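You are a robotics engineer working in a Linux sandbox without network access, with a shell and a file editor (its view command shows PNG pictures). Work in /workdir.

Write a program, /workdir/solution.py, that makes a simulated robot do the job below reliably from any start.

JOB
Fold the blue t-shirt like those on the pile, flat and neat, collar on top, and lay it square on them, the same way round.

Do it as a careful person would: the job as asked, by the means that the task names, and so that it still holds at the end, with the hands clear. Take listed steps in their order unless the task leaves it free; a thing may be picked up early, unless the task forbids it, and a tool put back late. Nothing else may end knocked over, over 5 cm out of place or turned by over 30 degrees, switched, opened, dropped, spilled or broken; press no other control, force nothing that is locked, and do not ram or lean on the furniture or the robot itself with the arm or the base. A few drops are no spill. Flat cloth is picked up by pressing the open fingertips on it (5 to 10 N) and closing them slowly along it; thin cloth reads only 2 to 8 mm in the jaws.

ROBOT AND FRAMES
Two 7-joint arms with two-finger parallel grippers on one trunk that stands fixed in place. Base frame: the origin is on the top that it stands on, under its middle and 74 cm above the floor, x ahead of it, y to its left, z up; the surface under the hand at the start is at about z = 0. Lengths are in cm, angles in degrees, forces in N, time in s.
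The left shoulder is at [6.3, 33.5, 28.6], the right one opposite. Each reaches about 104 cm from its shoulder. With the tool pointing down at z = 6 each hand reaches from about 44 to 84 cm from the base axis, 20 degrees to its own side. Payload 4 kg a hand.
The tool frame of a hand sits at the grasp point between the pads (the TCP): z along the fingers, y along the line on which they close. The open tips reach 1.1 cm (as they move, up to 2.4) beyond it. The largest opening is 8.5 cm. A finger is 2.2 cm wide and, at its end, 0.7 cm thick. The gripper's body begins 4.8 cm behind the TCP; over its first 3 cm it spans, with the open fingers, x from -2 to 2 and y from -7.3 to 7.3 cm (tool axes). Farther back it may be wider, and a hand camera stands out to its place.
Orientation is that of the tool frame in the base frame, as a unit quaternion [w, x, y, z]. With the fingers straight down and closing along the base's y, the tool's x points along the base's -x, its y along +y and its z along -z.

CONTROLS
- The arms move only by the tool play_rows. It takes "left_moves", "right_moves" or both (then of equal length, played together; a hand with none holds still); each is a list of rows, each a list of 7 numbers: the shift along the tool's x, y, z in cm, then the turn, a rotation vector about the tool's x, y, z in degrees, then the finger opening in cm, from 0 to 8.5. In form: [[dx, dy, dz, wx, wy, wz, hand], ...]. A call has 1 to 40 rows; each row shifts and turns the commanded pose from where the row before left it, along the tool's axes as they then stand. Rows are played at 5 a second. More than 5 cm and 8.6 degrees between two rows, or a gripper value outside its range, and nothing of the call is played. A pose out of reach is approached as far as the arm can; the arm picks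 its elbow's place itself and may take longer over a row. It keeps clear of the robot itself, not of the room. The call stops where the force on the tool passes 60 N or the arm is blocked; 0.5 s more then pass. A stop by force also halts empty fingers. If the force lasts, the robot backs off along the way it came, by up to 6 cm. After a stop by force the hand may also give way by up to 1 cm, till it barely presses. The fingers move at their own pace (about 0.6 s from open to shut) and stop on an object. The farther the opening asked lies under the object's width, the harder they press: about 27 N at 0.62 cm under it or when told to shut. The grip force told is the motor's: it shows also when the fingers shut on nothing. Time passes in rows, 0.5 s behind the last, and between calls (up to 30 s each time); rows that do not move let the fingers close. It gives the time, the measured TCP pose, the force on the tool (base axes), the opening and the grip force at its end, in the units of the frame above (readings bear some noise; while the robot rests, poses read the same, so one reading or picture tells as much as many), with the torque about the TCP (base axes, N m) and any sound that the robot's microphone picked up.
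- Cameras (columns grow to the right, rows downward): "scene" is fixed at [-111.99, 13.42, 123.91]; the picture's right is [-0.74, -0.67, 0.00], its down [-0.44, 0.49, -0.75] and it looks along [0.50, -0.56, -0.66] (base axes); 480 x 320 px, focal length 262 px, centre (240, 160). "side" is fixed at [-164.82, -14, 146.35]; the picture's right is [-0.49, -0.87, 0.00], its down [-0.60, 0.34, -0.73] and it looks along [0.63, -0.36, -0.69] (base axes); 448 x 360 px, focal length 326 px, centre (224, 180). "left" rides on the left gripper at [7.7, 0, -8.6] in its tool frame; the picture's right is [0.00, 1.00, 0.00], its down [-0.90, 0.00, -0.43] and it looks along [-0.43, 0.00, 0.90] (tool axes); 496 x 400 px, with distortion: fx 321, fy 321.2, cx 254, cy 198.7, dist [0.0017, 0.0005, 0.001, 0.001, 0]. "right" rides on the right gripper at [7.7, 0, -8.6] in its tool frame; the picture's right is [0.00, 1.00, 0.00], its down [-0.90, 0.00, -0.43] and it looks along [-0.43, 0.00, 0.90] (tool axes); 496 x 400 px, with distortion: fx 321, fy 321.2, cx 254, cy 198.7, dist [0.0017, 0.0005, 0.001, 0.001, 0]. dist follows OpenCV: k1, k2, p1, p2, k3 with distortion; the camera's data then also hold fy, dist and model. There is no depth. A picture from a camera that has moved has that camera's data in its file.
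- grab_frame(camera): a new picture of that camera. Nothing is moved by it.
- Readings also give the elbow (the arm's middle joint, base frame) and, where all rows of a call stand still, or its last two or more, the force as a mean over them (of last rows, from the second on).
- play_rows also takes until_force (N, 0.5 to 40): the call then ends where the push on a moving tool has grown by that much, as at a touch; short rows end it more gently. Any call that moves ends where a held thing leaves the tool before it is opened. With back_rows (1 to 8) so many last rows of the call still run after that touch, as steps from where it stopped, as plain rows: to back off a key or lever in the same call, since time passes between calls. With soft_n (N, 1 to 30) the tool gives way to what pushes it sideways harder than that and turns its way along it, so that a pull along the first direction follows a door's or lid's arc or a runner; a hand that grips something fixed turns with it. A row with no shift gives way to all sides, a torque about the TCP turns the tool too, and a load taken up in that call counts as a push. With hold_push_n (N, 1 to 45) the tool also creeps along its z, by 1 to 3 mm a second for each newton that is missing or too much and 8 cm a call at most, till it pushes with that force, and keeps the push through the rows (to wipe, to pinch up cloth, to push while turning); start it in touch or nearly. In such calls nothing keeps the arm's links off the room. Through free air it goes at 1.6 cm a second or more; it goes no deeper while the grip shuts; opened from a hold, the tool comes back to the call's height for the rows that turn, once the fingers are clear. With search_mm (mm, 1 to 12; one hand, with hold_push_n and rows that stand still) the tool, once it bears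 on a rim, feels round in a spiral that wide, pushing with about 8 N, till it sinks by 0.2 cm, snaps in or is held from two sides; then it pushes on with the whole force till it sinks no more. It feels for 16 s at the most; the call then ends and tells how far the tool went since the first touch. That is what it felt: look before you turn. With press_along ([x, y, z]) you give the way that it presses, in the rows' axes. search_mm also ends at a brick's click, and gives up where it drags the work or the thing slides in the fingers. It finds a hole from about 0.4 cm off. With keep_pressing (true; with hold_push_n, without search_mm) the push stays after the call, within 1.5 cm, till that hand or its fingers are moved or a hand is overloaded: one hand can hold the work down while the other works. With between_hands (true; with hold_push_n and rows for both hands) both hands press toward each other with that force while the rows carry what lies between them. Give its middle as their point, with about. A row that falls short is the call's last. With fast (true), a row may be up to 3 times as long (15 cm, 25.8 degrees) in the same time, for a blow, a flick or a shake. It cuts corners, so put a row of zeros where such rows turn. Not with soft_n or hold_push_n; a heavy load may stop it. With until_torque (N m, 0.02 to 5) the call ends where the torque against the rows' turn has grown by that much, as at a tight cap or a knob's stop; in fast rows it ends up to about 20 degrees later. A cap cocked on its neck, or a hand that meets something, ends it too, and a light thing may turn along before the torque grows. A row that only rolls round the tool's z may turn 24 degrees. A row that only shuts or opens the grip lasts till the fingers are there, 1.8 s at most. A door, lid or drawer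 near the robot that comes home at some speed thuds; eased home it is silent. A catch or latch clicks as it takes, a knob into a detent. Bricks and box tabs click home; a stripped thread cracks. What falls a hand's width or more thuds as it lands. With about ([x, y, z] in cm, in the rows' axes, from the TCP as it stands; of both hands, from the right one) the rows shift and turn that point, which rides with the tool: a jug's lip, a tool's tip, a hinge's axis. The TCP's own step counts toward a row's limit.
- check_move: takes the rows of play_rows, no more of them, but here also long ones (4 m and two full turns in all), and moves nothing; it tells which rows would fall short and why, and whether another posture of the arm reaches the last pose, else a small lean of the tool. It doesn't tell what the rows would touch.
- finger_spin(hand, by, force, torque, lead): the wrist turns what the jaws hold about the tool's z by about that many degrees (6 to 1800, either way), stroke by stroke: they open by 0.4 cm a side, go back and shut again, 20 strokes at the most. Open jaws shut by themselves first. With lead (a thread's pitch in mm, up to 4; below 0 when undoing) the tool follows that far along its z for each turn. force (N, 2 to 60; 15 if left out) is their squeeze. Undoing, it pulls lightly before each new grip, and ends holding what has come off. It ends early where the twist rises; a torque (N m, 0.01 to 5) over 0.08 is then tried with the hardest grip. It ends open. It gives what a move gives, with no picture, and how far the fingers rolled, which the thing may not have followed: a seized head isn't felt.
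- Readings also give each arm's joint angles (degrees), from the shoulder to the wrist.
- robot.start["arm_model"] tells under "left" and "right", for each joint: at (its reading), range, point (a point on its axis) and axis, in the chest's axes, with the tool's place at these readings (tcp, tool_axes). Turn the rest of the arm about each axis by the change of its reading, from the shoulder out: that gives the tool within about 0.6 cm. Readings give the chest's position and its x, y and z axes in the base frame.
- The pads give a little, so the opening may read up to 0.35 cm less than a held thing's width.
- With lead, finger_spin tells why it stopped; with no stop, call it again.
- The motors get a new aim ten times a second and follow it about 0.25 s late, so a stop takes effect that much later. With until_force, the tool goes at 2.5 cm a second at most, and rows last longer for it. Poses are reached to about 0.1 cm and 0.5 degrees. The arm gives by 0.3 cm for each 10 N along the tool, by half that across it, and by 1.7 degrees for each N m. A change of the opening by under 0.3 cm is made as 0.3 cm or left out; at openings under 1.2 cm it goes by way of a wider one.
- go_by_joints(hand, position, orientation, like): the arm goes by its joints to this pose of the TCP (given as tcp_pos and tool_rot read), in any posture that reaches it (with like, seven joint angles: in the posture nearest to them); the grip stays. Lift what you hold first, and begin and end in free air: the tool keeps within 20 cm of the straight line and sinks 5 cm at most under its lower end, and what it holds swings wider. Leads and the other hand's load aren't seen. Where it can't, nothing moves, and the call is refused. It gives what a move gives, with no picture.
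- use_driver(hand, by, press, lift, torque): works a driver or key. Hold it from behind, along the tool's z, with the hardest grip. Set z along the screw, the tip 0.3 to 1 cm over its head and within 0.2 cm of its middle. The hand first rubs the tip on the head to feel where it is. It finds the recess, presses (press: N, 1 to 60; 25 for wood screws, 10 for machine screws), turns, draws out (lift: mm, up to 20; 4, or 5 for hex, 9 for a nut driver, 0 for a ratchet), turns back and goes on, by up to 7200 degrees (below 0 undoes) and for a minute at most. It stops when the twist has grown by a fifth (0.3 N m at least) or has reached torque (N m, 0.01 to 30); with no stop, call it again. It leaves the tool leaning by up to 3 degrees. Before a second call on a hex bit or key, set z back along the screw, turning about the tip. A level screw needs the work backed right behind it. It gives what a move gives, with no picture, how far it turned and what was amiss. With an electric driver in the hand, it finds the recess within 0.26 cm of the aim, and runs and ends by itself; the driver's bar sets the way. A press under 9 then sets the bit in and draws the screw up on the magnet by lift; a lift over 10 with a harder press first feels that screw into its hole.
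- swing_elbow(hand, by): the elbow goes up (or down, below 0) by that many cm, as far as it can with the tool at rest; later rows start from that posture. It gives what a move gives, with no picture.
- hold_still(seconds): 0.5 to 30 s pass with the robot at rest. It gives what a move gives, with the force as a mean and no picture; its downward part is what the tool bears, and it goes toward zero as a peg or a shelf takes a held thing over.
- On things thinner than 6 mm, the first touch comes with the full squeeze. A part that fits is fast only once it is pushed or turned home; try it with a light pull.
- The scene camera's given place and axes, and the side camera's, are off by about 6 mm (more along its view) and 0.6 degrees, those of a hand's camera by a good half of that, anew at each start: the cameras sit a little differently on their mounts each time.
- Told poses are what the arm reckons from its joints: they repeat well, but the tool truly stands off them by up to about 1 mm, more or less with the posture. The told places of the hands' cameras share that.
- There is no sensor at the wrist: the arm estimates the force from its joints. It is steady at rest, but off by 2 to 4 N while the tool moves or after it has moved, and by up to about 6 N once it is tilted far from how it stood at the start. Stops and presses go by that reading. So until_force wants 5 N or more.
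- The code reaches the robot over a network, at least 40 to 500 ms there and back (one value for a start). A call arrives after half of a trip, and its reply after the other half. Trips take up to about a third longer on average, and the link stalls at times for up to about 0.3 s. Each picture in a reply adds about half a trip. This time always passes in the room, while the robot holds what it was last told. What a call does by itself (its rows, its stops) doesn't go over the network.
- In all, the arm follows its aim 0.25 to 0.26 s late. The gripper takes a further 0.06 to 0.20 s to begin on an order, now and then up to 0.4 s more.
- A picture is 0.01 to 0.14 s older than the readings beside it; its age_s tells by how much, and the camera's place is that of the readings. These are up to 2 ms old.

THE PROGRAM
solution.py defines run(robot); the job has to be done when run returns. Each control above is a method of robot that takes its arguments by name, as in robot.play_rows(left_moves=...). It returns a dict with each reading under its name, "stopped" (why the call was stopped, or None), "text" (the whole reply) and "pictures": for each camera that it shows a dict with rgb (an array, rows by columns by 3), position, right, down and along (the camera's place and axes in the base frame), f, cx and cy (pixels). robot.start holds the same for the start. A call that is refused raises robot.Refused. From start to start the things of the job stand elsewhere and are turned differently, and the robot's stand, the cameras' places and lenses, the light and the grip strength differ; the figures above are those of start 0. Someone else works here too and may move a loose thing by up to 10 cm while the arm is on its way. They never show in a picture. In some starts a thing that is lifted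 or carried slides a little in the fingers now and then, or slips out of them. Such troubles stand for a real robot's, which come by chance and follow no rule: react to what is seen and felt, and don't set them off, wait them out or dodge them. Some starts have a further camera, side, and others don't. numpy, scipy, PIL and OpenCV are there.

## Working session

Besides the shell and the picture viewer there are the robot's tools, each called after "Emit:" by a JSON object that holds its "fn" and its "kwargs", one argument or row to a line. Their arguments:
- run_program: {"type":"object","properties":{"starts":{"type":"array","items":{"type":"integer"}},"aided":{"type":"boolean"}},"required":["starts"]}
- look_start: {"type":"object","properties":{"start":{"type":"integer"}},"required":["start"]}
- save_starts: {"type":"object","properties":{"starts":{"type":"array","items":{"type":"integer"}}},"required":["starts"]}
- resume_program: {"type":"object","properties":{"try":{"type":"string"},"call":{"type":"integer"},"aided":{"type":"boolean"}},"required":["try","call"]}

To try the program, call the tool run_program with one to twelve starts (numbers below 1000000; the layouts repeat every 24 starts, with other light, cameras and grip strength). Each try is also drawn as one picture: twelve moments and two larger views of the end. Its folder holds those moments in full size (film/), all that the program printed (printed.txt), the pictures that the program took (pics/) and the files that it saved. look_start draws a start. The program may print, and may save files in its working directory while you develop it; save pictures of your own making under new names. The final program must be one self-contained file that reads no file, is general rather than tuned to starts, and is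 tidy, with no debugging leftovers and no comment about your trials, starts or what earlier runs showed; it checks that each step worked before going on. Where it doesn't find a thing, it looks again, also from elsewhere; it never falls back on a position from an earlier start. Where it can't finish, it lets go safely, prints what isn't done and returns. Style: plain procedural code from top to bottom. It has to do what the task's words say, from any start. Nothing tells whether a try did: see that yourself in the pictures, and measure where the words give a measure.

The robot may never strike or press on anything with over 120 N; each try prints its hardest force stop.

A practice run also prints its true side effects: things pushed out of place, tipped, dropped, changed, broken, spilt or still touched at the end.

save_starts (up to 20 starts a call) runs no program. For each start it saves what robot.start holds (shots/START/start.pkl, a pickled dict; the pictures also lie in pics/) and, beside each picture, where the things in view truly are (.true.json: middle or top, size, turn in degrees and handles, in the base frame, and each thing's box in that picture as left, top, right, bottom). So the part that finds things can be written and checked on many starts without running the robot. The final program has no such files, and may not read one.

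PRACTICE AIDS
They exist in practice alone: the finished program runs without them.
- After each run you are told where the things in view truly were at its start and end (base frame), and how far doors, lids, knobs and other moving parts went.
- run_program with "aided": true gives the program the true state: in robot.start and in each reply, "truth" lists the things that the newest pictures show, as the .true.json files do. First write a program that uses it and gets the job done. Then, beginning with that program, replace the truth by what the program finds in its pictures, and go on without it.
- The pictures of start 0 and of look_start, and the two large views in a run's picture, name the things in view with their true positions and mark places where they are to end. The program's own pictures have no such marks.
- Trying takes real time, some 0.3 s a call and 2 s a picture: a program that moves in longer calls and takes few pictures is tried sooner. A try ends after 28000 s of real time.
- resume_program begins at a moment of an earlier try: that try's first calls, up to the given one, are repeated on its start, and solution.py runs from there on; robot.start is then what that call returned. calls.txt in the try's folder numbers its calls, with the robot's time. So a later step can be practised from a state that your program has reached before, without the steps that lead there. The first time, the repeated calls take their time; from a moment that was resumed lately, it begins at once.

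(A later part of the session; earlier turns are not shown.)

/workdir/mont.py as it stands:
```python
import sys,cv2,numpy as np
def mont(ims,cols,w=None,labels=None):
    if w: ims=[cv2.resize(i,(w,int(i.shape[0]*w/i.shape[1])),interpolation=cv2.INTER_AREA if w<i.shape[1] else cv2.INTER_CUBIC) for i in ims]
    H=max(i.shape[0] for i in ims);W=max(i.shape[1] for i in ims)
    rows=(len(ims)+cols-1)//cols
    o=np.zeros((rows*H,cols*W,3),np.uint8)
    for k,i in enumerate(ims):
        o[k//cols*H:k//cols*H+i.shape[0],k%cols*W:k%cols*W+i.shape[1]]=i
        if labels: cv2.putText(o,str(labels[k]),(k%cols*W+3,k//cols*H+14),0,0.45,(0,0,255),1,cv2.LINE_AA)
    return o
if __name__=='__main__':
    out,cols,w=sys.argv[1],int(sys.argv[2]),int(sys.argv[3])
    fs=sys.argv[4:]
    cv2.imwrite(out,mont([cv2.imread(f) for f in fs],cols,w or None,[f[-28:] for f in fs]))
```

```bash
cd /workdir && cat motion.py
```

```text
# ---------------------------------------------------------------- moving
# A pose is [x, y, z, lean x, lean y, yaw]: the fingers lean from straight down toward
# (lean x, lean y), in degrees, and the yaw is not wrapped, as the wrist has end stops.

def rotation(pose):
    pose = np.asarray(pose, float)
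    lean = Rotation.from_rotvec(pose[..., [4, 3, 2]] * [1, -1, 0], degrees=True)
    spin = Rotation.from_rotvec(pose[..., [5, 5, 5]] * [0, 0, 1], degrees=True)
    return lean * spin * Rotation.from_euler("y", 180, degrees=True)


def other(hand):
    return HANDS[hand == "left"]


def note(reply):
    """Take over the readings of a reply."""
    for hand in HANDS:
        tcp = np.array(reply[hand + "_tcp_pos"], float)
        turn = Rotation.from_quat(np.roll(reply[hand + "_tool_rot"], -1))
        axis = turn.apply([0, 0, 1])
        lean = unit(axis[:2]) * np.degrees(np.arccos(np.clip(-axis[2], -1, 1)))
        yaw = heading((Rotation.from_rotvec([-lean[1], lean[0], 0], degrees=True) * turn).apply([-1, 0, 0]))
        if hand in state["pose"]:
            expected = state["pose"][hand][5]
        else:
            last_joint = reply[hand + "_joint angles"][6] * (1 if hand == "right" else -1)
            expected = heading(tcp - HAND_LENGTH * axis - SHOULDER[hand]) + 180 + last_joint
        state["pose"][hand] = np.r_[tcp, lean, expected + wrap(yaw - expected)]
        state["opening"][hand] = reply[hand + "_opening"]
    state["reply"] = reply
    return reply


def arm_joints(hand, poses):
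    """Elbow and wrist of an arm that keeps its elbow up, the tool's axes, and the wrist's distance."""
    axes = rotation(poses).as_matrix()
    wrist = poses[:, :3] - HAND_LENGTH * axes[:, :, 2]
    span = np.linalg.norm(wrist - SHOULDER[hand], axis=1, keepdims=True)
    out = (wrist - SHOULDER[hand]) / span
    up = units(UP - out * out[:, 2:])
    held = np.clip(span, 11, UPPER_ARM + FOREARM - 0.1)
    ahead = (UPPER_ARM ** 2 - FOREARM ** 2 + held ** 2) / (2 * held)
    elbow = SHOULDER[hand] + out * ahead + up * np.sqrt(np.maximum(UPPER_ARM ** 2 - ahead ** 2, 0))
    return elbow, wrist, axes, span[:, 0]


def arm_points(hand, poses):
    """Points along the arm, from the shoulder to the gripper's body, then the TCP and the camera."""
    elbow, wrist, axes, _ = arm_joints(hand, poses)
    shoulder, palm = np.broadcast_to(SHOULDER[hand], elbow.shape), poses[:, :3] - 7 * axes[:, :, 2]
    links = ((shoulder, elbow, 6), (elbow, wrist, 5), (wrist, palm, 4))
    points = [a + (b - a) * (i + 1) / n for a, b, n in links for i in range(n)]
    return np.stack(points + [poses[:, :3], poses[:, :3] + axes @ CAMERA_IN_TOOL], 1)


def wrist_angles(hand, poses):
    """The arm's bearing, the wrist's bend and twist, its last joint, and how far it is from straightening."""
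    elbow, wrist, axes, _ = arm_joints(hand, poses)
    out = wrist - SHOULDER[hand]
    forearm, side = units(wrist - elbow), units(np.cross(UP, out))
    tool = np.stack([np.cross(side, forearm), side, forearm], 1) @ axes
    bend = np.degrees(np.arccos(np.clip(tool[:, 2, 2], -1, 1)))
    swing = np.degrees(np.arctan2(tool[:, 1, 2], tool[:, 0, 2]))
    swing = np.where(np.abs(swing) > 110, wrap(swing + 180), swing) * np.minimum(bend / 30, 1)
    twist = np.degrees(np.arctan2(tool[:, 0, 1] - tool[:, 1, 0], -tool[:, 0, 0] - tool[:, 1, 1]))
    bearing = np.degrees(np.arctan2(out[:, 1], out[:, 0]))
    rough = 180 + bearing - poses[:, 5]
    twist = rough + wrap(twist - rough)
    kink = np.where(tool[:, 0, 2] > 0, bend, np.degrees(np.arcsin(np.abs(tool[:, 1, 2]))) / 2)
    return bearing, bend, twist, twist - swing, kink


def over(x):
    return np.maximum(x, 0) ** 2


def strain(hand, poses, beside=None, room=0.0):
    """How near each pose takes the arm to its limits, the wall, the table, the mast and the other arm."""
    elbow, wrist, _, span = arm_joints(hand, poses)
    bearing, bend, twist, last_joint, kink = wrist_angles(hand, poses)
    points = arm_points(hand, poses)

    cost = 0.3 * over(span - 68) + 6 * over(span - 72) + 4 * over(28.5 - span) + 0.2 * over(32 - span)
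    cost += 0.3 * over(bend - 106) + over(19 - np.linalg.norm((wrist - SHOULDER[hand])[:, :2], axis=1))
    cost += 0.2 * over(np.maximum(np.abs(twist), np.abs(last_joint)) - 150) + 0.02 * over(np.abs(bearing) - 120)

    # With a straight wrist the elbow may swing anywhere, so near the wall the wrist stays bent.
    swing_room = from_wall((SHOULDER[hand] + wrist) / 2) - np.sqrt(np.maximum(37 ** 2 - (span / 2) ** 2, 0))
    cost += np.where(swing_room < 10, 0.05 * over(32 - kink), 0.015 * over(24 - kink))
    cost += 3 * over(WALL_ROOM - from_wall(points)).max(1) + 0.15 * over(16 - from_wall(elbow))
    cost += 3 * over(np.minimum(poses[:, 2] + 3, 9) - points[:, -1, 2]) + over(12 - wrist[:, 2])
    cost += 3 * over(MAST_ROOM - np.linalg.norm(points[..., :2], axis=-1)).max(1)

    feet = np.vstack([SHOULDER[arm] + COLUMN for arm in HANDS])
    cost += 2 * over(FOOT_ROOM - cdist(points[:, -5:].reshape(-1, 3), feet).min(1).reshape(-1, 5)).max(1)
    rival, girth = SHOULDER[other(hand)] + COLUMN, np.full(len(COLUMN), GIRTH[0])
    if beside is not None:
        rival, girth = np.vstack([rival, arm_points(other(hand), beside[None])[0]]), np.r_[girth, GIRTH + room]
    gaps = (cdist(points.reshape(-1, 3), rival) - girth).min(1).reshape(len(poses), -1) - GIRTH
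    return cost + over(-gaps.min(1))


def grid(*ranges):
    return [a.ravel() for a in np.meshgrid(*[np.asarray(r, float) for r in ranges])]


def level_pose(hand, tip, yaws, beside=None, twist=0.0):
    """The least strained pose with both fingertips level at a point, with the wrist twisted about so far."""
    yaw, size = grid(yaws, np.arange(-55, 56, 2.5))
    poses = np.c_[np.zeros((len(yaw), 3)), (size * direction(yaw)).T, yaw]
    poses[:, :3] = tip - tip_of(poses)
    cost = strain(hand, poses, beside) + 0.003 * size ** 2 + 0.0004 * (wrist_angles(hand, poses)[2] - twist) ** 2
    return poses[cost.argmin()]


def ridge_poses(hand, tip, line):
    """Poses, with their costs, whose fingertips rest level on both sides of a line through a point."""
    yaw, size = grid(heading(line) + np.arange(-360, 541, 180), np.arange(-54, 55, 9))
    poses = np.c_[np.zeros((len(yaw), 3)), (size * direction(yaw)).T, yaw]
    poses[:, :3] = tip - tip_of(poses)
    costs = strain(hand, poses) + 0.003 * size ** 2 + 0.0002 * wrist_angles(hand, poses)[2] ** 2
    best = costs.argsort()[:14]
    return poses[best], costs[best]


def clashes(lefts, rights):
    """The strain from each other's nearness, for each left pose with each right one."""
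    return np.array([strain("left", lefts, pose) - strain("left", lefts) for pose in rights]).T


def ridge_pair(left, right):
    """The cheapest grasps of both hands at two points of a fold line, and their cost."""
    lefts, left_costs = ridge_poses("left", left, left - right)
    rights, right_costs = ridge_poses("right", right, left - right)
    costs = left_costs[:, None] + right_costs + clashes(lefts, rights)
    i, j = np.unravel_index(costs.argmin(), costs.shape)
    return {"left": lefts[i], "right": rights[j]}, costs[i, j]


def view_pose(hand, xy, height, yaws=None, beside=None):
    """The least strained pose whose camera looks steeply down on a point of the table."""
    yaw, size, slant = grid(np.arange(-120, 420, 15) if yaws is None else yaws,
                            np.arange(-50, 31, 5), np.arange(-15, 16, 7.5))
    poses = np.c_[np.zeros((len(yaw), 3)), (size * direction(yaw) + slant * direction(yaw + 90)).T, yaw]
    sight = rotation(poses).apply(SIGHT_IN_TOOL)
    poses[:, :3] = np.r_[xy, 0] - height * sight - rotation(poses).apply(CAMERA_IN_TOOL)
    cost = strain(hand, poses, beside) + 40 * (1 + sight[:, 2]) + 0.0001 * (yaw - state["pose"][hand][5]) ** 2
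    return poses[cost.argmin()]


def moved(pose, shift):
    return pose + np.r_[shift, 0, 0, 0]


def tip_of(pose):
    return pose[..., :3] + TIP * rotation(pose).apply([0, 0, 1])


def smoothest(hand, choices, beside):
    """One pose from each set of (poses, costs), so that strain and change of pose are least."""
    before, total, links = state["pose"][hand][None], np.zeros(1), []
    for (poses, cost), rival in zip(choices, beside):
        step = cdist(poses * CHANGE, before * CHANGE, "sqeuclidean") + total
        links.append(step.argmin(1))
        total, before = step.min(1) + cost + strain(hand, poses, rival), poses
    index, way = total.argmin(), []
    for (poses, _), link in zip(choices[::-1], links[::-1]):
        way.insert(0, poses[index])
        index = link[index]
    return way


def plan(choices):
    """Ways for one hand or both, clear of each other."""
    count = len(next(iter(choices.values())))
    ways = {hand: [None if hand in choices else state["pose"][hand]] * count for hand in HANDS}
    for hand in ("left", "right", "left") if len(choices) == 2 else choices:
        ways[hand] = smoothest(hand, choices[hand], ways[other(hand)])
    log_plan(ways, choices)  # dbg
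    if max(strain(hand, ways[hand][-1][None], ways[other(hand)][-1])[0] for hand in choices) > 120:
        raise FellShort("a place is out of the arms' reach")
    return {hand: ways[hand] for hand in choices}


def linkage(hand, angles):
    """For rows of joint angles: the joints' places, the tool's place and axes, and the Jacobian."""
    model = state["robot"].start["arm_model"][hand]
    turn, shift = np.eye(3)[None], np.array(state["robot"].start["chest position"])
    points, axes = np.zeros((2, len(angles), 7, 3))
    for i, change in enumerate(np.radians(angles - model["at"]).T):
        points[:, i], axes[:, i] = turn @ model["point"][i] + shift, turn @ model["axis"][i]
        turn = turn @ Rotation.from_rotvec(np.outer(change, model["axis"][i])).as_matrix()
        shift = points[:, i] - turn @ model["point"][i]
    tcp = turn @ model["tcp"] + shift
    jacobian = np.concatenate([np.cross(axes, tcp[:, None] - points) / 100, axes], 2).transpose(0, 2, 1)
    return points, tcp, turn @ np.transpose(model["tool_axes"]), jacobian


def follow(hand, angles, pose):
    """Rows of joint angles after a step to a pose, made like the robot does: with the least joint motion."""
    for share in (0.4, 0.6, 1.0):
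        _, tcp, turn, jacobian = linkage(hand, angles)
        miss = np.c_[(pose[:3] - tcp) / 100, (rotation(pose) * Rotation.from_matrix(turn).inv()).as_rotvec()]
        back = jacobian.transpose(0, 2, 1)
        step = back @ np.linalg.solve(jacobian @ back + 4e-4 * np.eye(6), miss[..., None])
        angles = angles + share * np.degrees(step[..., 0])
    return angles


def postures(hand):
    """The arm's joint angles, and others for the same pose with the elbow swung either way."""
    found = [np.array([state["reply"][hand + "_joint angles"]], float)]
    angles = np.repeat(found[0], 2, 0)
    swing = np.outer([1, -1], np.linalg.svd(linkage(hand, found[0])[3][0])[2][-1])
    for _ in range(9):
        free = np.linalg.svd(linkage(hand, angles)[3])[2][:, -1]
        swing = free * np.sign((free * swing).sum(1, keepdims=True))
        angles = follow(hand, angles + 16 * swing, state["pose"][hand])
        found.append(angles)
    found = np.vstack(found)
    if state["grip"][hand] > 2:
        found = np.vstack([found, wrap(found * [1, 1, 1, 1, 1, -1, 1] + [0, 0, 0, 0, 180, 0, 180])])
        flipped = wrap(found * [1, -1, 1, 1, 1, 1, 1] + [180, 0, 180, 0, 0, 0, 0])
        found = np.vstack([found, flipped[np.abs(flipped[:, 2]) < 80]])
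    return found


def forecast(hand, angles, poses):
    """From each posture and at each pose: how near the arm drifts to the wall, the mast and its end stops."""
    low, high = np.transpose(state["robot"].start["arm_model"][hand]["range"])
    risks, rooms = [], []
    for pose, highest in zip(poses, arm_joints(hand, np.array(poses))[0]):
        angles = follow(hand, angles, pose)
        shoulder, elbow, wrist = linkage(hand, angles)[0][:, 1::2].transpose(1, 0, 2)
        links = np.vstack([np.linspace(shoulder, elbow, 7), np.linspace(elbow, wrist, 5)[1:-1]])
        stops = over(np.maximum(low - angles, angles - high) + 4)[:, [0, 1, 2, 4, 6]].sum(1)
        astray = np.linalg.norm(elbow - highest, axis=1)
        risks.append(over(12 - from_wall(elbow)) + 0.15 * over(11 - np.linalg.norm(links[..., :2], axis=-1).min(0))
                     + 0.05 * stops + 0.05 * over(astray - 15) + 0.001 * astray ** 2)
        rooms.append(from_wall(elbow))
    return np.array(risks).T, np.array(rooms).T


def take_posture(hand, angles):
    """Change the arm's posture while the tool keeps its pose, and tell whether that could be done."""
    try:
        note(state["robot"].go_by_joints(hand=hand, position=state["reply"][hand + "_tcp_pos"],
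                                         orientation=state["reply"][hand + "_tool_rot"], like=angles.tolist()))
    except state["robot"].Refused:
        log("refused")  # dbg
        return False
    log("posture")  # dbg
    return True


def raise_elbow(hand, slack=3.5):
    highest = arm_joints(hand, state["pose"][hand][None])[0][0]
    if np.linalg.norm(highest - state["reply"][hand + "_elbow"]) > slack:
        note(state["robot"].swing_elbow(hand=hand, by=15))
        log("swing " + hand)  # dbg


def steps_off_wall(hand, poses):
    rooms = forecast(hand, np.array([state["reply"][hand + "_joint angles"]], float), poses)[1][0]
    return int(np.argmax(np.r_[rooms < 9, True]))


def safe_steps(hand, poses):
    """How many of the poses the arm can pass safely, after taking a better posture if there is need."""
    height = tip_of(state["pose"][hand])[2]
    if height > 25:
        raise_elbow(hand, 8.0)
    choices = postures(hand)
    risks = forecast(hand, choices, [state["pose"][hand], *poses])[0]
    lasts = np.argmax(np.c_[risks - risks.min(0) > 2.5, np.ones(len(risks))], axis=1)
    best = (risks.mean(1) + 0.003 * np.abs(choices - choices[0]).max(1) - lasts).argmin()
    if lasts[0] < (lasts[best] if lasts[best] > len(poses) else min(lasts[best] - 2, 12)):
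        if height > 6 and take_posture(hand, choices[best]):
            lasts[0] = lasts[best]
        else:
            raise_elbow(hand)
    poses = poses if lasts[0] > len(poses) else poses[:max(lasts[0] - 3, 3)]
    if steps_off_wall(hand, poses) < len(poses):
        raise_elbow(hand)
    clear = steps_off_wall(hand, poses)
    if clear == 0:
        raise FellShort("an elbow would meet the wall")
    return clear if clear == len(poses) else max(clear - 2, 1)


def arcs(goals):
    """Sets of poses, with their costs, along arcs about the shoulders."""
    count = 2 + int(max(np.linalg.norm((goal - state["pose"][hand]) * [1, 1, 1, 0.3, 0.3, 0.2])
                        for hand, goal in goals.items()) / 9)
    choices = {}
    for hand, goal in goals.items():
        start, shoulder = state["pose"][hand], SHOULDER[hand][:2]
        radii = [np.linalg.norm(pose[:2] - shoulder) for pose in (start, goal)]
        bearings = [heading(pose[:2] - shoulder) for pose in (start, goal)]
        farther, higher, lean_x, lean_y = grid([-15, -7, 0, 7, 15], [0, 8, 18], *[[-45, -28, -13, 0, 13, 28, 45]] * 2)
        choices[hand] = []
        for share in np.arange(1, count) / count:
            out = direction(np.interp(share, [0, 1], bearings))
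            pose = np.r_[shoulder + np.interp(share, [0, 1], radii) * out, (start + share * (goal - start))[2:]]
            pose[2] = max(pose[2], min(SAFE_HEIGHT, start[2] + 9 * count * share, goal[2] + 9 * count * (1 - share)))
            detour = np.c_[np.outer(farther, out), higher, lean_x, lean_y, 0 * higher]
            choices[hand].append((pose + detour, 0.2 * ((detour * CHANGE) ** 2).sum(1)))
        choices[hand].append((goal[None], 0.0))
    return choices


def go(goals, gap=None):
    """Take free hands to poses; where they hinder each other, one after the other."""
    for group in (goals, *[[hand] for hand in goals], goals):
        grips = None if gap is None else dict.fromkeys(group, gap)
        try:
            travel(plan(arcs({hand: goals[hand] for hand in group})), grips, 10.0)
        except FellShort:
            log("short")  # dbg
            pass
        if all(np.linalg.norm((goal - state["pose"][hand])[:3]) < 3 for hand, goal in goals.items()):
            return
    raise Trouble("a place is out of the arms' reach")


def steps_through(ways, pace):
    """Cut the hands' ways, given by equally many poses, into poses one row apart."""
    at_now = {hand: state["pose"][hand] for hand in ways}
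    steps = {hand: [] for hand in ways}
    for leg in zip(*ways.values()):
        goal = dict(zip(ways, leg))
        changes = [goal[hand] - at_now[hand] for hand in ways]
        count = int(np.ceil(max(max(np.linalg.norm(c[:3]) / pace, np.linalg.norm(c[3:5]) / 9.0,
                                    abs(c[5]) / 15.0, 0.01) for c in changes)))
        for hand, change in zip(ways, changes):
            steps[hand] += [at_now[hand] + change * (i + 1) / count for i in range(count)]
        at_now = goal
    return steps


def play(steps, grips=None, **options):
    """Play poses one row apart; grips holds an opening, or one for each row, for a hand."""
    count = len(next(iter(steps.values())))
    grips = {hand: np.broadcast_to((grips or {}).get(hand, state["grip"][hand]), count) for hand in steps}
    for first in range(0, count, 40):
        moves = {}
        for hand, poses in steps.items():
            rows, before = [], state["pose"][hand]
            for pose, grip in zip(poses[first:first + 40], grips[hand][first:first + 40]):
                back = rotation(before).inv()
                rows.append([*back.apply(pose[:3] - before[:3]).tolist(),
                             *(back * rotation(pose)).as_rotvec(degrees=True).tolist(), float(grip)])
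                before = pose
            moves[hand + "_moves"] = rows
            state["grip"][hand] = rows[-1][6]
            state["pose"][hand] = before
        predict(steps, first)  # dbg
        aims = dict(state["pose"])
        reply = note(state["robot"].play_rows(**moves, **(options or {"fast": True})))
        log("play")  # dbg
        if "until_force" in options:
            return
        why = reply["stopped"]
        if why:
            print("A move was", why)
            raise (Slipped if "left the tool" in why else FellShort if "arm on something" in why else Trouble)(why)
        if max(np.linalg.norm((aims[hand] - state["pose"][hand])[:3]) for hand in steps) > 3:
            raise FellShort("a place is out of the arms' reach")


def travel(ways, grips=None, pace=5.0):
    """Move along the ways, halting where an arm needs another posture and skipping what it cannot reach."""
    steps, setbacks = steps_through(ways, pace), 0
    while all(steps.values()):
        count = min(safe_steps(hand, poses) if state.get("wall") else len(poses) for hand, poses in steps.items())
        try:
            play({hand: poses[:count] for hand, poses in steps.items()}, grips)
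        except FellShort:
            setbacks += 1
            away = sum(np.linalg.norm((np.array(poses[:count]) - state["pose"][hand]) * CHANGE, axis=1)
                       for hand, poses in steps.items())
            rest = {hand: poses[away.argmin() + 1 + setbacks // 2:] for hand, poses in steps.items()}
            if setbacks > 5 or not all(rest.values()):
                raise
            for hand in steps:
                raise_elbow(hand)
            steps, count = steps_through(rest, 1.3 * pace), 0
        steps = {hand: poses[count:] for hand, poses in steps.items()}


def wait(seconds):
    note(state["robot"].hold_still(seconds=seconds))
    log("wait")  # dbg


def prepared(hand, reply):
    """A hand's picture with the table turned grey, and a mask of what the robot itself leaves free."""
    cam = dict(reply["pictures"][hand])
    white = state["white"].setdefault(hand, table_colour(cam["rgb"]))
    cam["rgb"] = np.clip(cam["rgb"] * (140 / white), 0, 255).astype(np.uint8)
    cam["position"] = np.asarray(cam["position"], float)
    free = np.zeros(cam["rgb"].shape[:2], np.uint8)
    free[2:-2, 2:-2] = 1
    pose, half = state["pose"][hand], state["opening"][hand] / 2
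    end = TIP + 0.1 - 0.07 * half ** 2
    for side in (-1, 1):
        finger = [(x, side * y, z) for x in (-1.3, 1.3)
                  for y, z in ((half - 0.3, end), (half + 1.2, end), (half - 0.3, -4.5), (half + 4.2, -4.5))]
        corners = project(cam, pose[:3] + rotation(pose).apply(finger))
        cv2.fillConvexPoly(free, cv2.convexHull(corners.astype(np.int32)), 0)
    links = [(np.zeros(3), 100 * UP, 3.0)]
    for arm in HANDS:
        elbow, at_now = np.array(state["reply"][arm + "_elbow"]), state["pose"][arm]
        links += [(SHOULDER[arm] * [1, 1, 0], SHOULDER[arm], 5.5), (SHOULDER[arm], elbow, 6.0)]
        if arm != hand:
            wrist, palm, camera = at_now[:3] + rotation(at_now).apply(
                [[0, 0, -HAND_LENGTH], [0, 0, -7], CAMERA_IN_TOOL])
            links += [(elbow, wrist, 6.0), (wrist, palm, 6.0), (palm, camera, 4.0), (palm, at_now[:3], 4.0)]
    for start, stop, radius in links:
        points = np.linspace(start, stop, 25)
        for (u, v), depth in zip(project(cam, points), (points - cam["position"]) @ cam["along"]):
            if depth > 8:
                cv2.circle(free, (int(u), int(v)), int(cam["f"] * radius / depth), 0, -1)
    cam["free"] = free
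    return cam


def picture(hand):
    cam = prepared(hand, state["robot"].grab_frame(camera=hand)); keep(cam); return cam  # dbg
    return prepared(hand, state["robot"].grab_frame(camera=hand))


def touch_height(pose):
    """Height of the TCP over a surface on which the fingertips rest."""
    lean = np.radians(np.linalg.norm(pose[3:5]))
    return TIP * np.cos(lean) + 1.0 * np.sin(lean)


def pinch(poses, gap=4.0):
    """Come down on the cloth with open fingers and gather it."""
    low = {hand: np.r_[pose[:2], tip_of(pose)[2] + touch_height(pose), pose[3:]] for hand, pose in poses.items()}
    for hand, way in steps_through({hand: [pose, moved(pose, [0, 0, 7])] for hand, pose in low.items()}, 5.0).items():
        safe_steps(hand, way)
        raise_elbow(hand)
    steps = steps_through({hand: [moved(pose, [0, 0, 2.5])] for hand, pose in low.items()}, 5.0)
    coming = len(next(iter(steps.values())))
    rubs = [0, 0, 0, 0, 0, 0, 0.15, -0.1, 0.1]      # a row that stood still would wait for the fingers
    shut = np.array([0, 0, 0, 0, 0.2, 0.4, 0.6, 0.8, 1])
    shorter = 0.07 * np.maximum((gap * (1 - shut) / 2) ** 2 - 4, 0)     # open fingers reach less far
    heights = [1.0, 0.3, -0.1, -0.12, -0.1, -0.06, -0.02, 0.02, 0.09] - shorter
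    for hand, pose in low.items():
        steps[hand] += [moved(pose, np.r_[direction(pose[5]) * rub, height]) for rub, height in zip(rubs, heights)]
    play(steps, {hand: gap * (1 - np.r_[np.zeros(coming), shut]) for hand in poses})
    wait(0.5)


def pose_of(position, turn, near_yaw):
    """Poses from rotations, with the yaw nearest to the given one."""
    axis = turn.apply([0, 0, 1])
    size = np.degrees(np.arccos(np.clip(-axis[..., 2:], -1, 1)))
    lean = axis[..., :2] / np.maximum(np.linalg.norm(axis[..., :2], axis=-1, keepdims=True), 1e-9) * size
    upright = Rotation.from_rotvec(lean[..., [1, 0, 0]] * [-1, 1, 0], degrees=True) * turn
    side = upright.apply([-1, 0, 0])
    yaw = near_yaw + wrap(np.degrees(np.arctan2(side[..., 1], side[..., 0])) - near_yaw)
    return np.concatenate([position, lean, yaw[..., None]], -1)


def hinged(tip, grasp, turn, toward):
    """Poses, with their costs, of a hand that holds a fold; the fold is a hinge for it."""
    hinge, skew, twist = grid(np.arange(-84, 85, 6), np.arange(-30, 31, 10), np.arange(-24, 25, 12))
    turns = (Rotation.from_rotvec(np.outer(turn + twist, UP), degrees=True)
             * Rotation.from_rotvec(np.outer(hinge, np.r_[direction(grasp[5]), 0]), degrees=True)
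             * rotation(grasp) * Rotation.from_rotvec(np.outer(skew, [0, 1, 0]), degrees=True))
    wanted = toward @ direction(grasp[5] + turn + 90)
    return (pose_of(tip - TIP * turns.apply([0, 0, 1]), turns, grasp[5] + turn),
            0.0015 * (hinge - wanted) ** 2 + 0.02 * (skew ** 2 + twist ** 2))


def loose(tip, grasp, turn, toward):
    """Poses, with their costs, of a hand that holds a corner, which bends any way."""
    lean_x, lean_y, twist = grid(*[np.arange(-75, 76, 15)] * 3)
    poses = np.c_[np.zeros((len(twist), 3)), lean_x, lean_y, grasp[5] + turn + twist]
    poses[:, :3] = tip - tip_of(poses)
    cost = 0.0005 * ((lean_x - toward[0]) ** 2 + (lean_y - toward[1]) ** 2 + twist ** 2)
    allowed = np.hypot(lean_x, lean_y) < 85
    return poses[allowed], cost[allowed]


def carry(grasps, stations, pace=4.0, holding=hinged):
    """Take cloth held at two places through stations of (left tip, right tip, wanted lean)."""
    before = np.r_[tip_of(state["pose"]["left"]), tip_of(state["pose"]["right"]), 0, 0]
    first = heading(grasps["left"][:2] - grasps["right"][:2])
    turn = np.mean([state["pose"][hand][5] - grasps[hand][5] for hand in HANDS])
    choices = {hand: [] for hand in HANDS}
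    for station in map(np.concatenate, stations):
        count = int(np.linalg.norm((station - before)[:6].reshape(2, 3), axis=1).max() / (2 * pace)) + 1
        for left, right, toward in (np.split(s, [3, 6]) for s in np.linspace(before, station, count + 1)[1:]):
            turn += wrap(heading(left - right) - first - turn)
            choices["left"].append(holding(left, grasps["left"], turn, toward))
            choices["right"].append(holding(right, grasps["right"], turn, toward))
        before = station
    travel(plan(choices), None, pace)


def tips():
    return [tip_of(state["pose"][hand]) for hand in HANDS]


def let_go(hands=HANDS, gap=3.0):
    """Open, draw back from under what was held, and go up."""
    steps = {}
    for hand in hands:
        pose = state["pose"][hand]
        away = -3 * rotation(pose).apply([0, 0, 1])[:2]
        steps[hand] = [moved(pose, [0, 0, z]) for z in (0.15, 0.3, 0.45)]
        steps[hand] += [moved(pose, np.r_[away * share, 0.3]) for share in (0.3, 0.65, 1)]
        steps[hand] += [moved(pose, np.r_[away, z]) for z in (2, 5.5, 10)]
    play(steps, dict.fromkeys(hands, gap))
```

```bash
cd /workdir && cat core.py; cat build.sh go.sh
```

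```text
"""Fold the crumpled blue t-shirt and lay it on the pile of folded ones.

1. Find the wall behind the table, and find and measure the pile.
2. Take the hem's corners, hang the shirt out and lay it on its back, collar to the wall.
3. Lift it by the waist and lay it down with its lower half beneath.
4. Slide the pile to where both hands reach all over it.
5. Lift the shirt by its left fold line and lay it on the pile with both sides beneath.
6. Pat it flat, measure it and slide the pile back to its place.

Lengths are in cm and angles in degrees.
"""
import cv2
import numpy as np
from scipy.spatial.distance import cdist
from scipy.spatial.transform import Rotation

# The robot
HANDS = ("left", "right")
SHOULDER = {"left": np.array([6.0, 33.0, 28.6]), "right": np.array([6.0, -33.0, 28.6])}
UPPER_ARM, FOREARM, HAND_LENGTH, REACH = 42.1, 31.4, 31.0, 103.3
CAMERA_IN_TOOL = np.array([7.7, 0.0, -8.6])
SIGHT_IN_TOOL = np.array([-0.31, 0.0, 0.95])    # the middle of what the fingers leave of the picture
TIP = 2.35                                      # shut fingertips beyond the TCP
UP = np.array([0.0, 0.0, 1.0])
LEVEL = np.zeros(2)                             # no lean
COLUMN = np.outer([-24, -16, -8, 0], UP)        # an arm's foot, from its shoulder
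CHANGE = np.array([0.12, 0.12, 0.12, 0.06, 0.06, 0.04])     # weights of a change of pose
SAFE_HEIGHT = 20.0

# Room that the points along an arm keep from the other arm, the wall, the mast and the arms' feet
GIRTH = np.array([7, 8, 9, 10, 11, 12, 11, 10, 9, 8, 7, 7, 7, 7, 7, 5, 4.5])
WALL_ROOM = np.array([9] * 14 + [8, 0, 6])
MAST_ROOM = np.array([12.5] * 9 + [11, 9.5, 9, 9, 9, 9.5, 6.5, 7.5])
FOOT_ROOM = np.array([14, 14.5, 14.5, 11, 11.5])

# The table and the shirts
TABLE_DEPTH = 68.0
SHIRT_LENGTH = 65.5
HALF_BODY = 23.3
HALF_FOLDED = 14.0
COLLAR_TO_SUN = 18.0
PX = 5.0                # pixels per cm in top views

# The handling
HALF_SPAN = 21.3        # of the hands that hold the hem
WAIST_GAP = 5.0         # finger openings that gather two layers of the shirt, and four
SIDE_GAP = 6.5
PLEAT = 1.6             # height of the pleat that a pinch leaves when it is let go
PILE_PLAY = 2.2         # the pile is not pushed for less

# The hem's distance from the wall and its height while the hanging shirt is laid down
LAY_WAY = ((3, 72), (3.5, 64.5), (11.4, 61), (17, 57.5), (28, 48.5), (41, 34.5), (48.5, 25), (50, 16), (50, 4))

# Where the folded shirt is patted, to the left of its collar and below it: all over, then along its thick end
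BODY_PATS = ((-8.5, 32), (-11.5, 32), (-11.5, 22), (-7, 27), (-7, 19), (-11.5, 11), (-8, 7.5), (-3, 13),
             (4, 13), (8, 7.5), (11.5, 11), (7, 20), (11.5, 22), (11.5, 33))
END_PATS = ((-11.8, 34.3), (-11.8, 29), (-9, 34.3), (-12, 32.5), (-10.5, 30), (-11, 33.5), (12.5, 34),
            (12.5, 30), (10, 33.5), (7, 34), (3, 34), (-1, 34), (-5, 34), (12, 32))

state = {}


class Trouble(Exception):
    """A step did not work."""


class FellShort(Trouble):
    """An arm did not get where it was sent."""


class Slipped(Trouble):
    """A hand does not hold the cloth."""


def unit(v):
    v = np.asarray(v, float)
    return v / max(np.linalg.norm(v), 1e-9)


def units(rows):
    return rows / np.maximum(np.linalg.norm(rows, axis=-1, keepdims=True), 1e-9)


def heading(v):
    return np.degrees(np.arctan2(v[1], v[0]))


def direction(degrees):
    return np.array([np.cos(np.radians(degrees)), np.sin(np.radians(degrees))])


def left_of(v):
    return np.array([-v[1], v[0]])


def wrap(degrees):
    return (degrees + 180.0) % 360.0 - 180.0


def from_wall(xy):
    return state["wall"][1] - np.asarray(xy)[..., :2] @ state["wall"][0]


def along_wall(xy):
    return np.asarray(xy)[..., :2] @ left_of(state["wall"][0])


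def spot(along, out, *height):
    """The point so far to the left of the robot, along the wall, and so far out from the wall."""
    normal, distance = state["wall"]
    return np.r_[along * left_of(normal) + (distance - out) * normal, height]


# A shirt's frame is its origin and the direction from its collar down; x runs across it, to the left.

def place(frame, x, y, *height):
    return np.r_[frame[0] - x * left_of(frame[1]) + y * frame[1], height]


def local(frame, xy):
    return (np.asarray(xy)[..., :2] - frame[0]) @ np.c_[-left_of(frame[1]), frame[1]]


# ---------------------------------------------------------------- seeing

def project(cam, points):
    d = np.asarray(points, float) - np.asarray(cam["position"])
    depth = d @ np.asarray(cam["along"])
    safe = np.maximum(depth, 1e-3)
    x, y = d @ np.asarray(cam["right"]) / safe, d @ np.asarray(cam["down"]) / safe
    if cam.get("dist") is not None:
        k1, k2, p1, p2, k3 = cam["dist"]
        r = np.minimum(x * x + y * y, 2.0)
        g = 1 + k1 * r + k2 * r * r + k3 * r ** 3
        x, y = (x * g + 2 * p1 * x * y + p2 * (r + 2 * x * x),
                y * g + p1 * (r + 2 * y * y) + 2 * p2 * x * y)
    uv = np.stack([cam["cx"] + cam["f"] * x, cam["cy"] + cam.get("fy", cam["f"]) * y], -1)
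    uv[depth < 1] = -1000
    return uv


def to_plane(cam, u, v, z):
    rays = (np.outer((u - cam["cx"]) / cam["f"], cam["right"])
            + np.outer((v - cam["cy"]) / cam.get("fy", cam["f"]), cam["down"]) + cam["along"])
    reach = (z - cam["position"][2]) / np.minimum(rays[:, 2:], -1e-3)
    return (np.asarray(cam["position"]) + rays * reach)[:, :2]


def table_colour(rgb):
    pixels = rgb.reshape(-1, 3).astype(float)
    plain = (np.ptp(pixels, axis=1) < 0.35 * pixels[:, 0]) & (pixels[:, 0] > pixels[:, 2]) & (pixels[:, 0] > 70)
    return np.median(pixels[plain], 0) if plain.sum() > 500 else np.array([155.0, 148.0, 130.0])


def colours(rgb):
    """Masks of the shirts' blue and of the yellow print, in a picture whose table is grey."""
    r, g, b = cv2.split(cv2.GaussianBlur(rgb.astype(np.float32), (0, 0), 0.8))
    blue = b - r > 0.2 * (b + r) + 3
    greener = cv2.GaussianBlur(blue * (g - r - 0.38 * (b - r)), (0, 0), 3) > 0.5
    return blue & ~greener, (r - b > 0.12 * (r + b)) & (g > 0.7 * r) & (r > 80)


def top_view(cams, middle, half, z):
    """The plane at height z as seen from above; rows run along the base's x, columns along its y."""
    steps = (np.arange(int(2 * half * PX)) + 0.5) / PX - half
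    x, y = np.meshgrid(middle[0] + steps, middle[1] + steps, indexing="ij")
    points = np.stack([x, y, np.full_like(x, z)], -1)
    rgb, best = np.zeros(x.shape + (3,), np.uint8), np.zeros(x.shape)
    for cam in cams:
        uv = project(cam, points).astype(np.float32)
        free = cv2.remap(cam["free"], uv[..., 0], uv[..., 1], cv2.INTER_NEAREST)
        steep = free * (cam["position"][2] - z) / np.linalg.norm(points - cam["position"], axis=-1)
        take = steep > best
        rgb[take] = cv2.remap(cam["rgb"], uv[..., 0], uv[..., 1], cv2.INTER_LINEAR)[take]
        best = np.maximum(best, steep)
    blue, yellow = colours(rgb)
    seen = best > 0
    return {"rgb": rgb, "seen": seen, "blue": blue & seen, "yellow": yellow & seen,
            "xy": points[..., :2], "origin": points[0, 0, :2]}


def at(view, layer, xy):
    index = np.rint((np.asarray(xy) - view["origin"]) * PX).astype(int)
    index = np.clip(index, 0, layer.shape[0] - 1)
    return layer[index[..., 0], index[..., 1]]


def disc(radius):
    size = 2 * int(round(radius * PX)) + 1
    return cv2.getStructuringElement(cv2.MORPH_ELLIPSE, (size, size))


def blobs(mask, least_area):
    """Filled connected pieces of a mask, the largest first."""
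    contours, _ = cv2.findContours(mask.astype(np.uint8), cv2.RETR_EXTERNAL, cv2.CHAIN_APPROX_NONE)
    found = []
    for contour in sorted(contours, key=cv2.contourArea, reverse=True):
        if cv2.contourArea(contour) >= least_area * PX * PX:
            found.append(cv2.drawContours(np.zeros(mask.shape, np.uint8), [contour], -1, 1, -1) > 0)
    return found


def outline(view, mask, spacing=0.25):
    """A blob's rim as evenly spaced points, counter-clockwise, and which of them are truly its rim."""
    contours, _ = cv2.findContours(mask.astype(np.uint8), cv2.RETR_EXTERNAL, cv2.CHAIN_APPROX_NONE)
    rim = max(contours, key=cv2.contourArea)[:, 0, ::-1] / PX + view["origin"]
    rim = (np.roll(rim, 1, 0) + rim + np.roll(rim, -1, 0)) / 3
    if np.sum(rim[:, 0] * np.roll(rim[:, 1], -1) - rim[:, 1] * np.roll(rim[:, 0], -1)) < 0:
        rim = rim[::-1]
    closed = np.vstack([rim, rim[:1]])
    length = np.r_[0, np.cumsum(np.linalg.norm(np.diff(closed, axis=0), axis=1))]
    marks = np.arange(0, length[-1], spacing)
    rim = np.c_[np.interp(marks, length, closed[:, 0]), np.interp(marks, length, closed[:, 1])]
    inner = cv2.erode(view["seen"].astype(np.uint8), disc(0.6), borderValue=0)
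    return rim, at(view, inner, rim) > 0


def fit_line(points):
    middle = points.mean(0)
    _, spread, axes = np.linalg.svd(points - middle, full_matrices=False)
    along = axes[0] * np.sign(axes[0] @ (points[-1] - points[0]) + 1e-9)
    return middle, along, spread[1] / np.sqrt(len(points))


def square_corners(rim, real, arm=7.0, slack=16.0, rough=0.16):
    """Convex corners of about a right angle with two straight edges."""
    n, k = len(rim), int(arm / 0.25)
    back, ahead = np.roll(rim, k, 0) - rim, np.roll(rim, -k, 0) - rim
    angle = np.degrees(np.arctan2(ahead[:, 0] * back[:, 1] - ahead[:, 1] * back[:, 0],
                                  (ahead * back).sum(1))) % 360
    found = []
    for i in np.nonzero(angle < 125)[0]:
        near = np.arange(i - k, i + k + 1) % n
        if angle[i] > angle[near[k // 2:-(k // 2)]].min() or not real[near].all():
            continue
        p, a, rough_a = fit_line(rim[near[k - 3::-1]])
        q, b, rough_b = fit_line(rim[near[k + 3:]])
        spread = np.degrees(np.arccos(np.clip(a @ b, -1, 1)))
        if abs(spread - 90) < slack and max(rough_a, rough_b) < rough:
            tip = p + a * np.linalg.solve(np.c_[a, -b], q - p)[0]
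            found.append({"tip": tip, "back": a, "ahead": b, "index": i,
                          "flaw": abs(spread - 90) / slack + (rough_a + rough_b) / rough})
    return found


def find_wall(cams):
    """The wall's foot: a thin dark line with plain, light surfaces on both sides."""
    points, weights = [], []
    for cam in cams:
        rgb = cv2.GaussianBlur(cam["rgb"].astype(np.float32), (0, 0), 1.2)
        grey = rgb.mean(2)
        closed = cv2.morphologyEx(grey, cv2.MORPH_CLOSE, np.ones((15, 15), np.uint8))
        plain = ((rgb.max(2) - rgb.min(2) < 0.26 * rgb.max(2)) & (closed > 0.6 * np.median(grey))
                 & (rgb[..., 2] < 1.28 * rgb[..., 0]))
        plain = cv2.erode(plain.astype(np.uint8) & cam["free"], np.ones((21, 21), np.uint8))
        depth = 1 - grey / np.maximum(closed, 1)
        v, u = np.nonzero((depth > 0.06) & (plain > 0))
        points.append(to_plane(cam, u, v, 0.0))
        weights.append(np.minimum(depth[v, u], 0.25))
    points, weights = np.vstack(points), np.concatenate(weights)
    best = (0.0, 0.0, 0.0)
    for angle in np.arange(-90, 90, 0.5):
        votes, edges = np.histogram(points @ direction(angle), np.arange(20, 110, 0.25), weights=weights)
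        votes = np.convolve(votes, np.ones(3), "same")
        if votes.max() > best[0]:
            best = (votes.max(), angle, edges[votes.argmax()] + 0.125)
    return (direction(best[1]), best[2]) if best[0] > 25 else None


def find_prints(view):
    """Frames of the prints in view, with the cloth around each: a sun, with lettering below it."""
    found = []
    for cloth in blobs(view["blue"], 300):
        inner = cv2.erode(cloth.astype(np.uint8), disc(1.0)) > 0
        discs = cv2.morphologyEx((view["yellow"] & inner).astype(np.uint8), cv2.MORPH_OPEN, disc(0.8))
        for sun in blobs(discs, 6):
            centre = view["xy"][sun].mean(0)
            away = np.linalg.norm(view["xy"] - centre, axis=-1)
            ring = inner & view["seen"] & (away > 5.4) & (away < 12.5)
            red = view["rgb"][..., 0]
            letters = view["xy"][ring & ~view["yellow"] & (red > 1.5 * np.median(red[ring]))]
            if len(letters) > 6 * PX * PX:
                middle, along, _ = fit_line(letters)
                down = left_of(along) * np.sign(left_of(along) @ (middle - centre))
                found.append(((centre, down), cloth))
    return found


def edge_line(along, across):
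    """Offset and slope of a straight edge, from points of which a few may stray."""
    if len(along) < 24:
        return None
    half = len(along) // 2
    order = np.argsort(along)
    a, b = order[:half], order[-half:]
    slope = np.median((across[b] - across[a]) / np.maximum(along[b] - along[a], 1e-3))
    return np.median(across - slope * along), slope


def collar_height(x, y):
    """Where the collar's two tips lie along a shirt, from rim points in its print's frame."""
    tips = [y[(side * x > 3) & (side * x < 11) & (y < -10) & (y > -25)] for side in (-1, 1)]
    return None if min(map(len, tips)) < 12 else np.mean([tip.min() for tip in tips])


def folded_shape(view, frame, cloth):
    """Frame at the collar, width and length of a folded shirt that is seen whole."""
    rim, real = outline(view, cloth)
    for _ in range(2):
        x, y = local(frame, rim[real]).T
        near = (np.abs(x) < 10) & (y > 9) & (y < 25)
        end = edge_line(x[near], y[near])
        if end is None:
            return None
        frame = (frame[0], direction(heading(frame[1]) + np.degrees(np.arctan(end[1]))))
    x, y = local(frame, rim[real]).T
    sides = [x[(side * x > 8) & (side * x < 19) & (y > -10) & (y < end[0] - 3)] for side in (-1, 1)]
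    collar = collar_height(x, y)
    if collar is None or min(map(len, sides)) < 40:
        return None
    right, left = map(np.median, sides)
    return {"frame": (place(frame, (left + right) / 2, collar), frame[1]), "sun": frame[0],
            "width": left - right, "length": end[0] - collar}
#!/bin/bash
# clean solution
cat core.py motion.py job.py | grep -v '# dbg$' > solution.py && python3 -c "import ast;ast.parse(open('solution.py').read())" && cp solution.py final.py
D="span=21.3,hang=72,turn=50,low=3.5,gap=5,over=1.1,reach=103.3,slide=0.2,inset=2.8,wider=0.6,back=5,lift=32.5,draw=-0.5,row=10,line=14,jaw=6,land=1,loop=0.7,pull=0.5,lean=25,clear=14,early=4,drop=1.3,mid=-1.3,down=-1.2,stereo=1,sag=1,skew=3,skew2=5.8,press=0.7,drag=10,pleat=1.6,rend=3.5,force=0,more=1"
python3 var.py "$D" "$@"
```

View /workdir/runs/069_start62033/film.png

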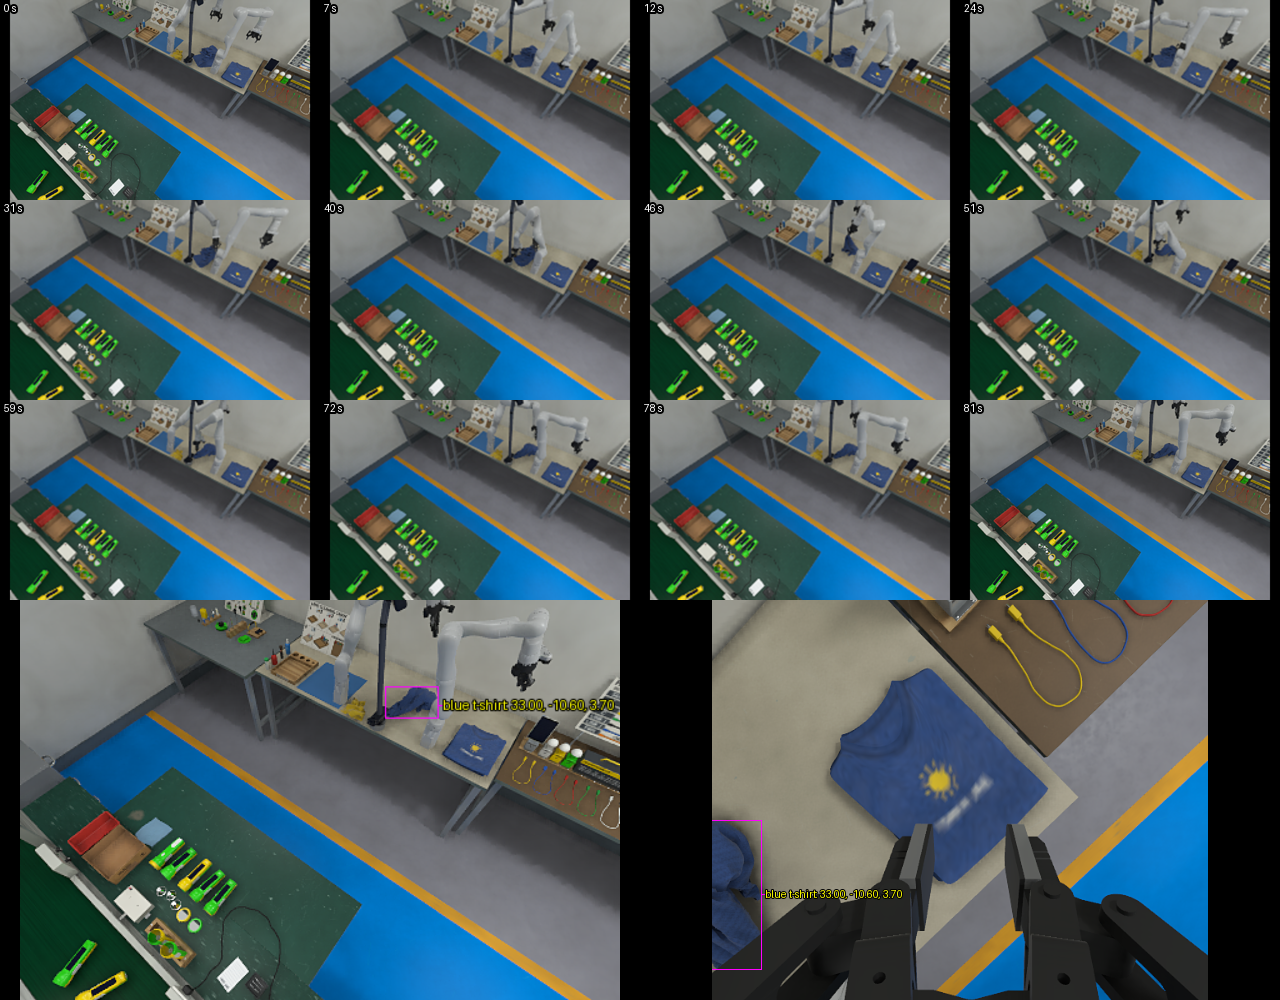

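```bash
cd /workdir && cat util.py | head -60; python3 - <<E
from util import *
import glob
fs=sorted(glob.glob('runs/069_start62033/pics/0*_*.png'))
fs=[f for f in fs if f.split('/')[-1][:3] in ('014','016','024','042','045','047','049')]
cv2.imwrite('v/b.png',mont([cv2.imread(f) for f in fs],4,None,[f.split('/')[-1] for f in fs]))
E
python3 ze.py 069 3 11 62030,62038,62028
```

```text
import numpy as np,cv2,pickle,json
from mont import mont
def proj(c,P):
    d=np.asarray(P,float)-np.asarray(c['position'])
    z=d@np.asarray(c['along']);x=d@np.asarray(c['right'])/z;y=d@np.asarray(c['down'])/z
    if 'dist' in c:
        k1,k2,p1,p2,k3=c['dist'];r=x*x+y*y;g=1+k1*r+k2*r*r+k3*r**3
        x,y=x*g+2*p1*x*y+p2*(r+2*x*x),y*g+p1*(r+2*y*y)+2*p2*x*y
    return np.stack([c['cx']+c['f']*x,c['cy']+c.get('fy',c['f'])*y],-1),z
def ortho(c,x0=-40,x1=100,y0=-100,y1=70,s=4,z=0):
    # rows: x from x1 down to x0; cols: y from y1 to y0
    X,Y=np.meshgrid(np.arange(x1,x0,-1/s),np.arange(y1,y0,-1/s),indexing='ij')
    uv,d=proj(c,np.stack([X,Y,np.full_like(X,z)],-1))
    uv[d<1]=-1000
    uv=uv.astype(np.float32)
    return cv2.remap(np.ascontiguousarray(c['rgb'][...,::-1]),uv[...,0],uv[...,1],cv2.INTER_LINEAR)
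def grid(im,x0=-40,x1=100,y0=-100,y1=70,s=4,step=20):
    for x in range(int(np.ceil(x0/step))*step,int(x1)+1,step):
        for y in range(int(np.ceil(y0/step))*step,int(y1)+1,step):
            cv2.drawMarker(im,(int((y1-y)*s),int((x1-x)*s)),(0,0,255),0,6)
        cv2.putText(im,str(x),(0,int((x1-x)*s)),0,.35,(0,255,255))
    for y in range(int(np.ceil(y0/step))*step,int(y1)+1,step): cv2.putText(im,str(y),(int((y1-y)*s),10),0,.35,(0,255,255))
    return im
def start(s): return pickle.load(open(f'/workdir/shots/{s}/start.pkl','rb'))
def loadpic(path):
    c=json.load(open(path[:-4]+'.json'));c['rgb']=cv2.imread(path)[...,::-1].copy();return c
LAY=pickle.load(open('/workdir/layouts.pkl','rb'))
def tframe(s):
    L=LAY[s%24];a=45 if L['a']>20 else 0;D=45 if a else 65
    n=np.array([np.cos(np.radians(a)),np.sin(np.radians(a)),0]);t=np.array([-n[1],n[0],0]);u0=np.array(L['pile']['centre'])@t
    return lambda u,w,z:(np.asarray(u)[...,None]+u0)*t+(D-np.asarray(w)[...,None])*n+[0,0,z]
def tortho(c,s,z=1,u0=-22,u1=90,w0=-3,w1=72,k=8,g=True):
    U,W=np.meshgrid(np.arange(u1,u0,-1/k),np.arange(w0,w1,1/k))
    uv,d=proj(c,tframe(s)(U,W,z));uv[d<1]=-1000;uv=uv.astype(np.float32)
    im=cv2.remap(np.ascontiguousarray(c['rgb'][...,::-1]),uv[...,0],uv[...,1],cv2.INTER_CUBIC)
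    if g:
        for u in range(int(np.ceil(u0/10))*10,int(u1)+1,10):
            cv2.putText(im,str(u),(int((u1-u)*k)-8,12),0,.4,(0,255,255))
            for w in range(int(np.ceil(w0/10))*10,int(w1),10): cv2.drawMarker(im,(int((u1-u)*k),int((w-w0)*k)),(0,0,255),0,6)
        for w in range(int(np.ceil(w0/10))*10,int(w1),10): cv2.putText(im,str(w),(0,int((w-w0)*k)+4),0,.4,(0,255,255))
    return im
62028 outline beyond the pile: left -1.0 right 1.6 collar 0.2 fold -0.2 | size 29.2 x 37.2
62030 outline beyond the pile: left 0.9 right 0.3 collar 0.9 fold -0.2 | size 29.8 x 37.9
62038 outline beyond the pile: left 1.0 right 1.0 collar -1.1 fold 2.1 | size 30.5 x 38.3
```

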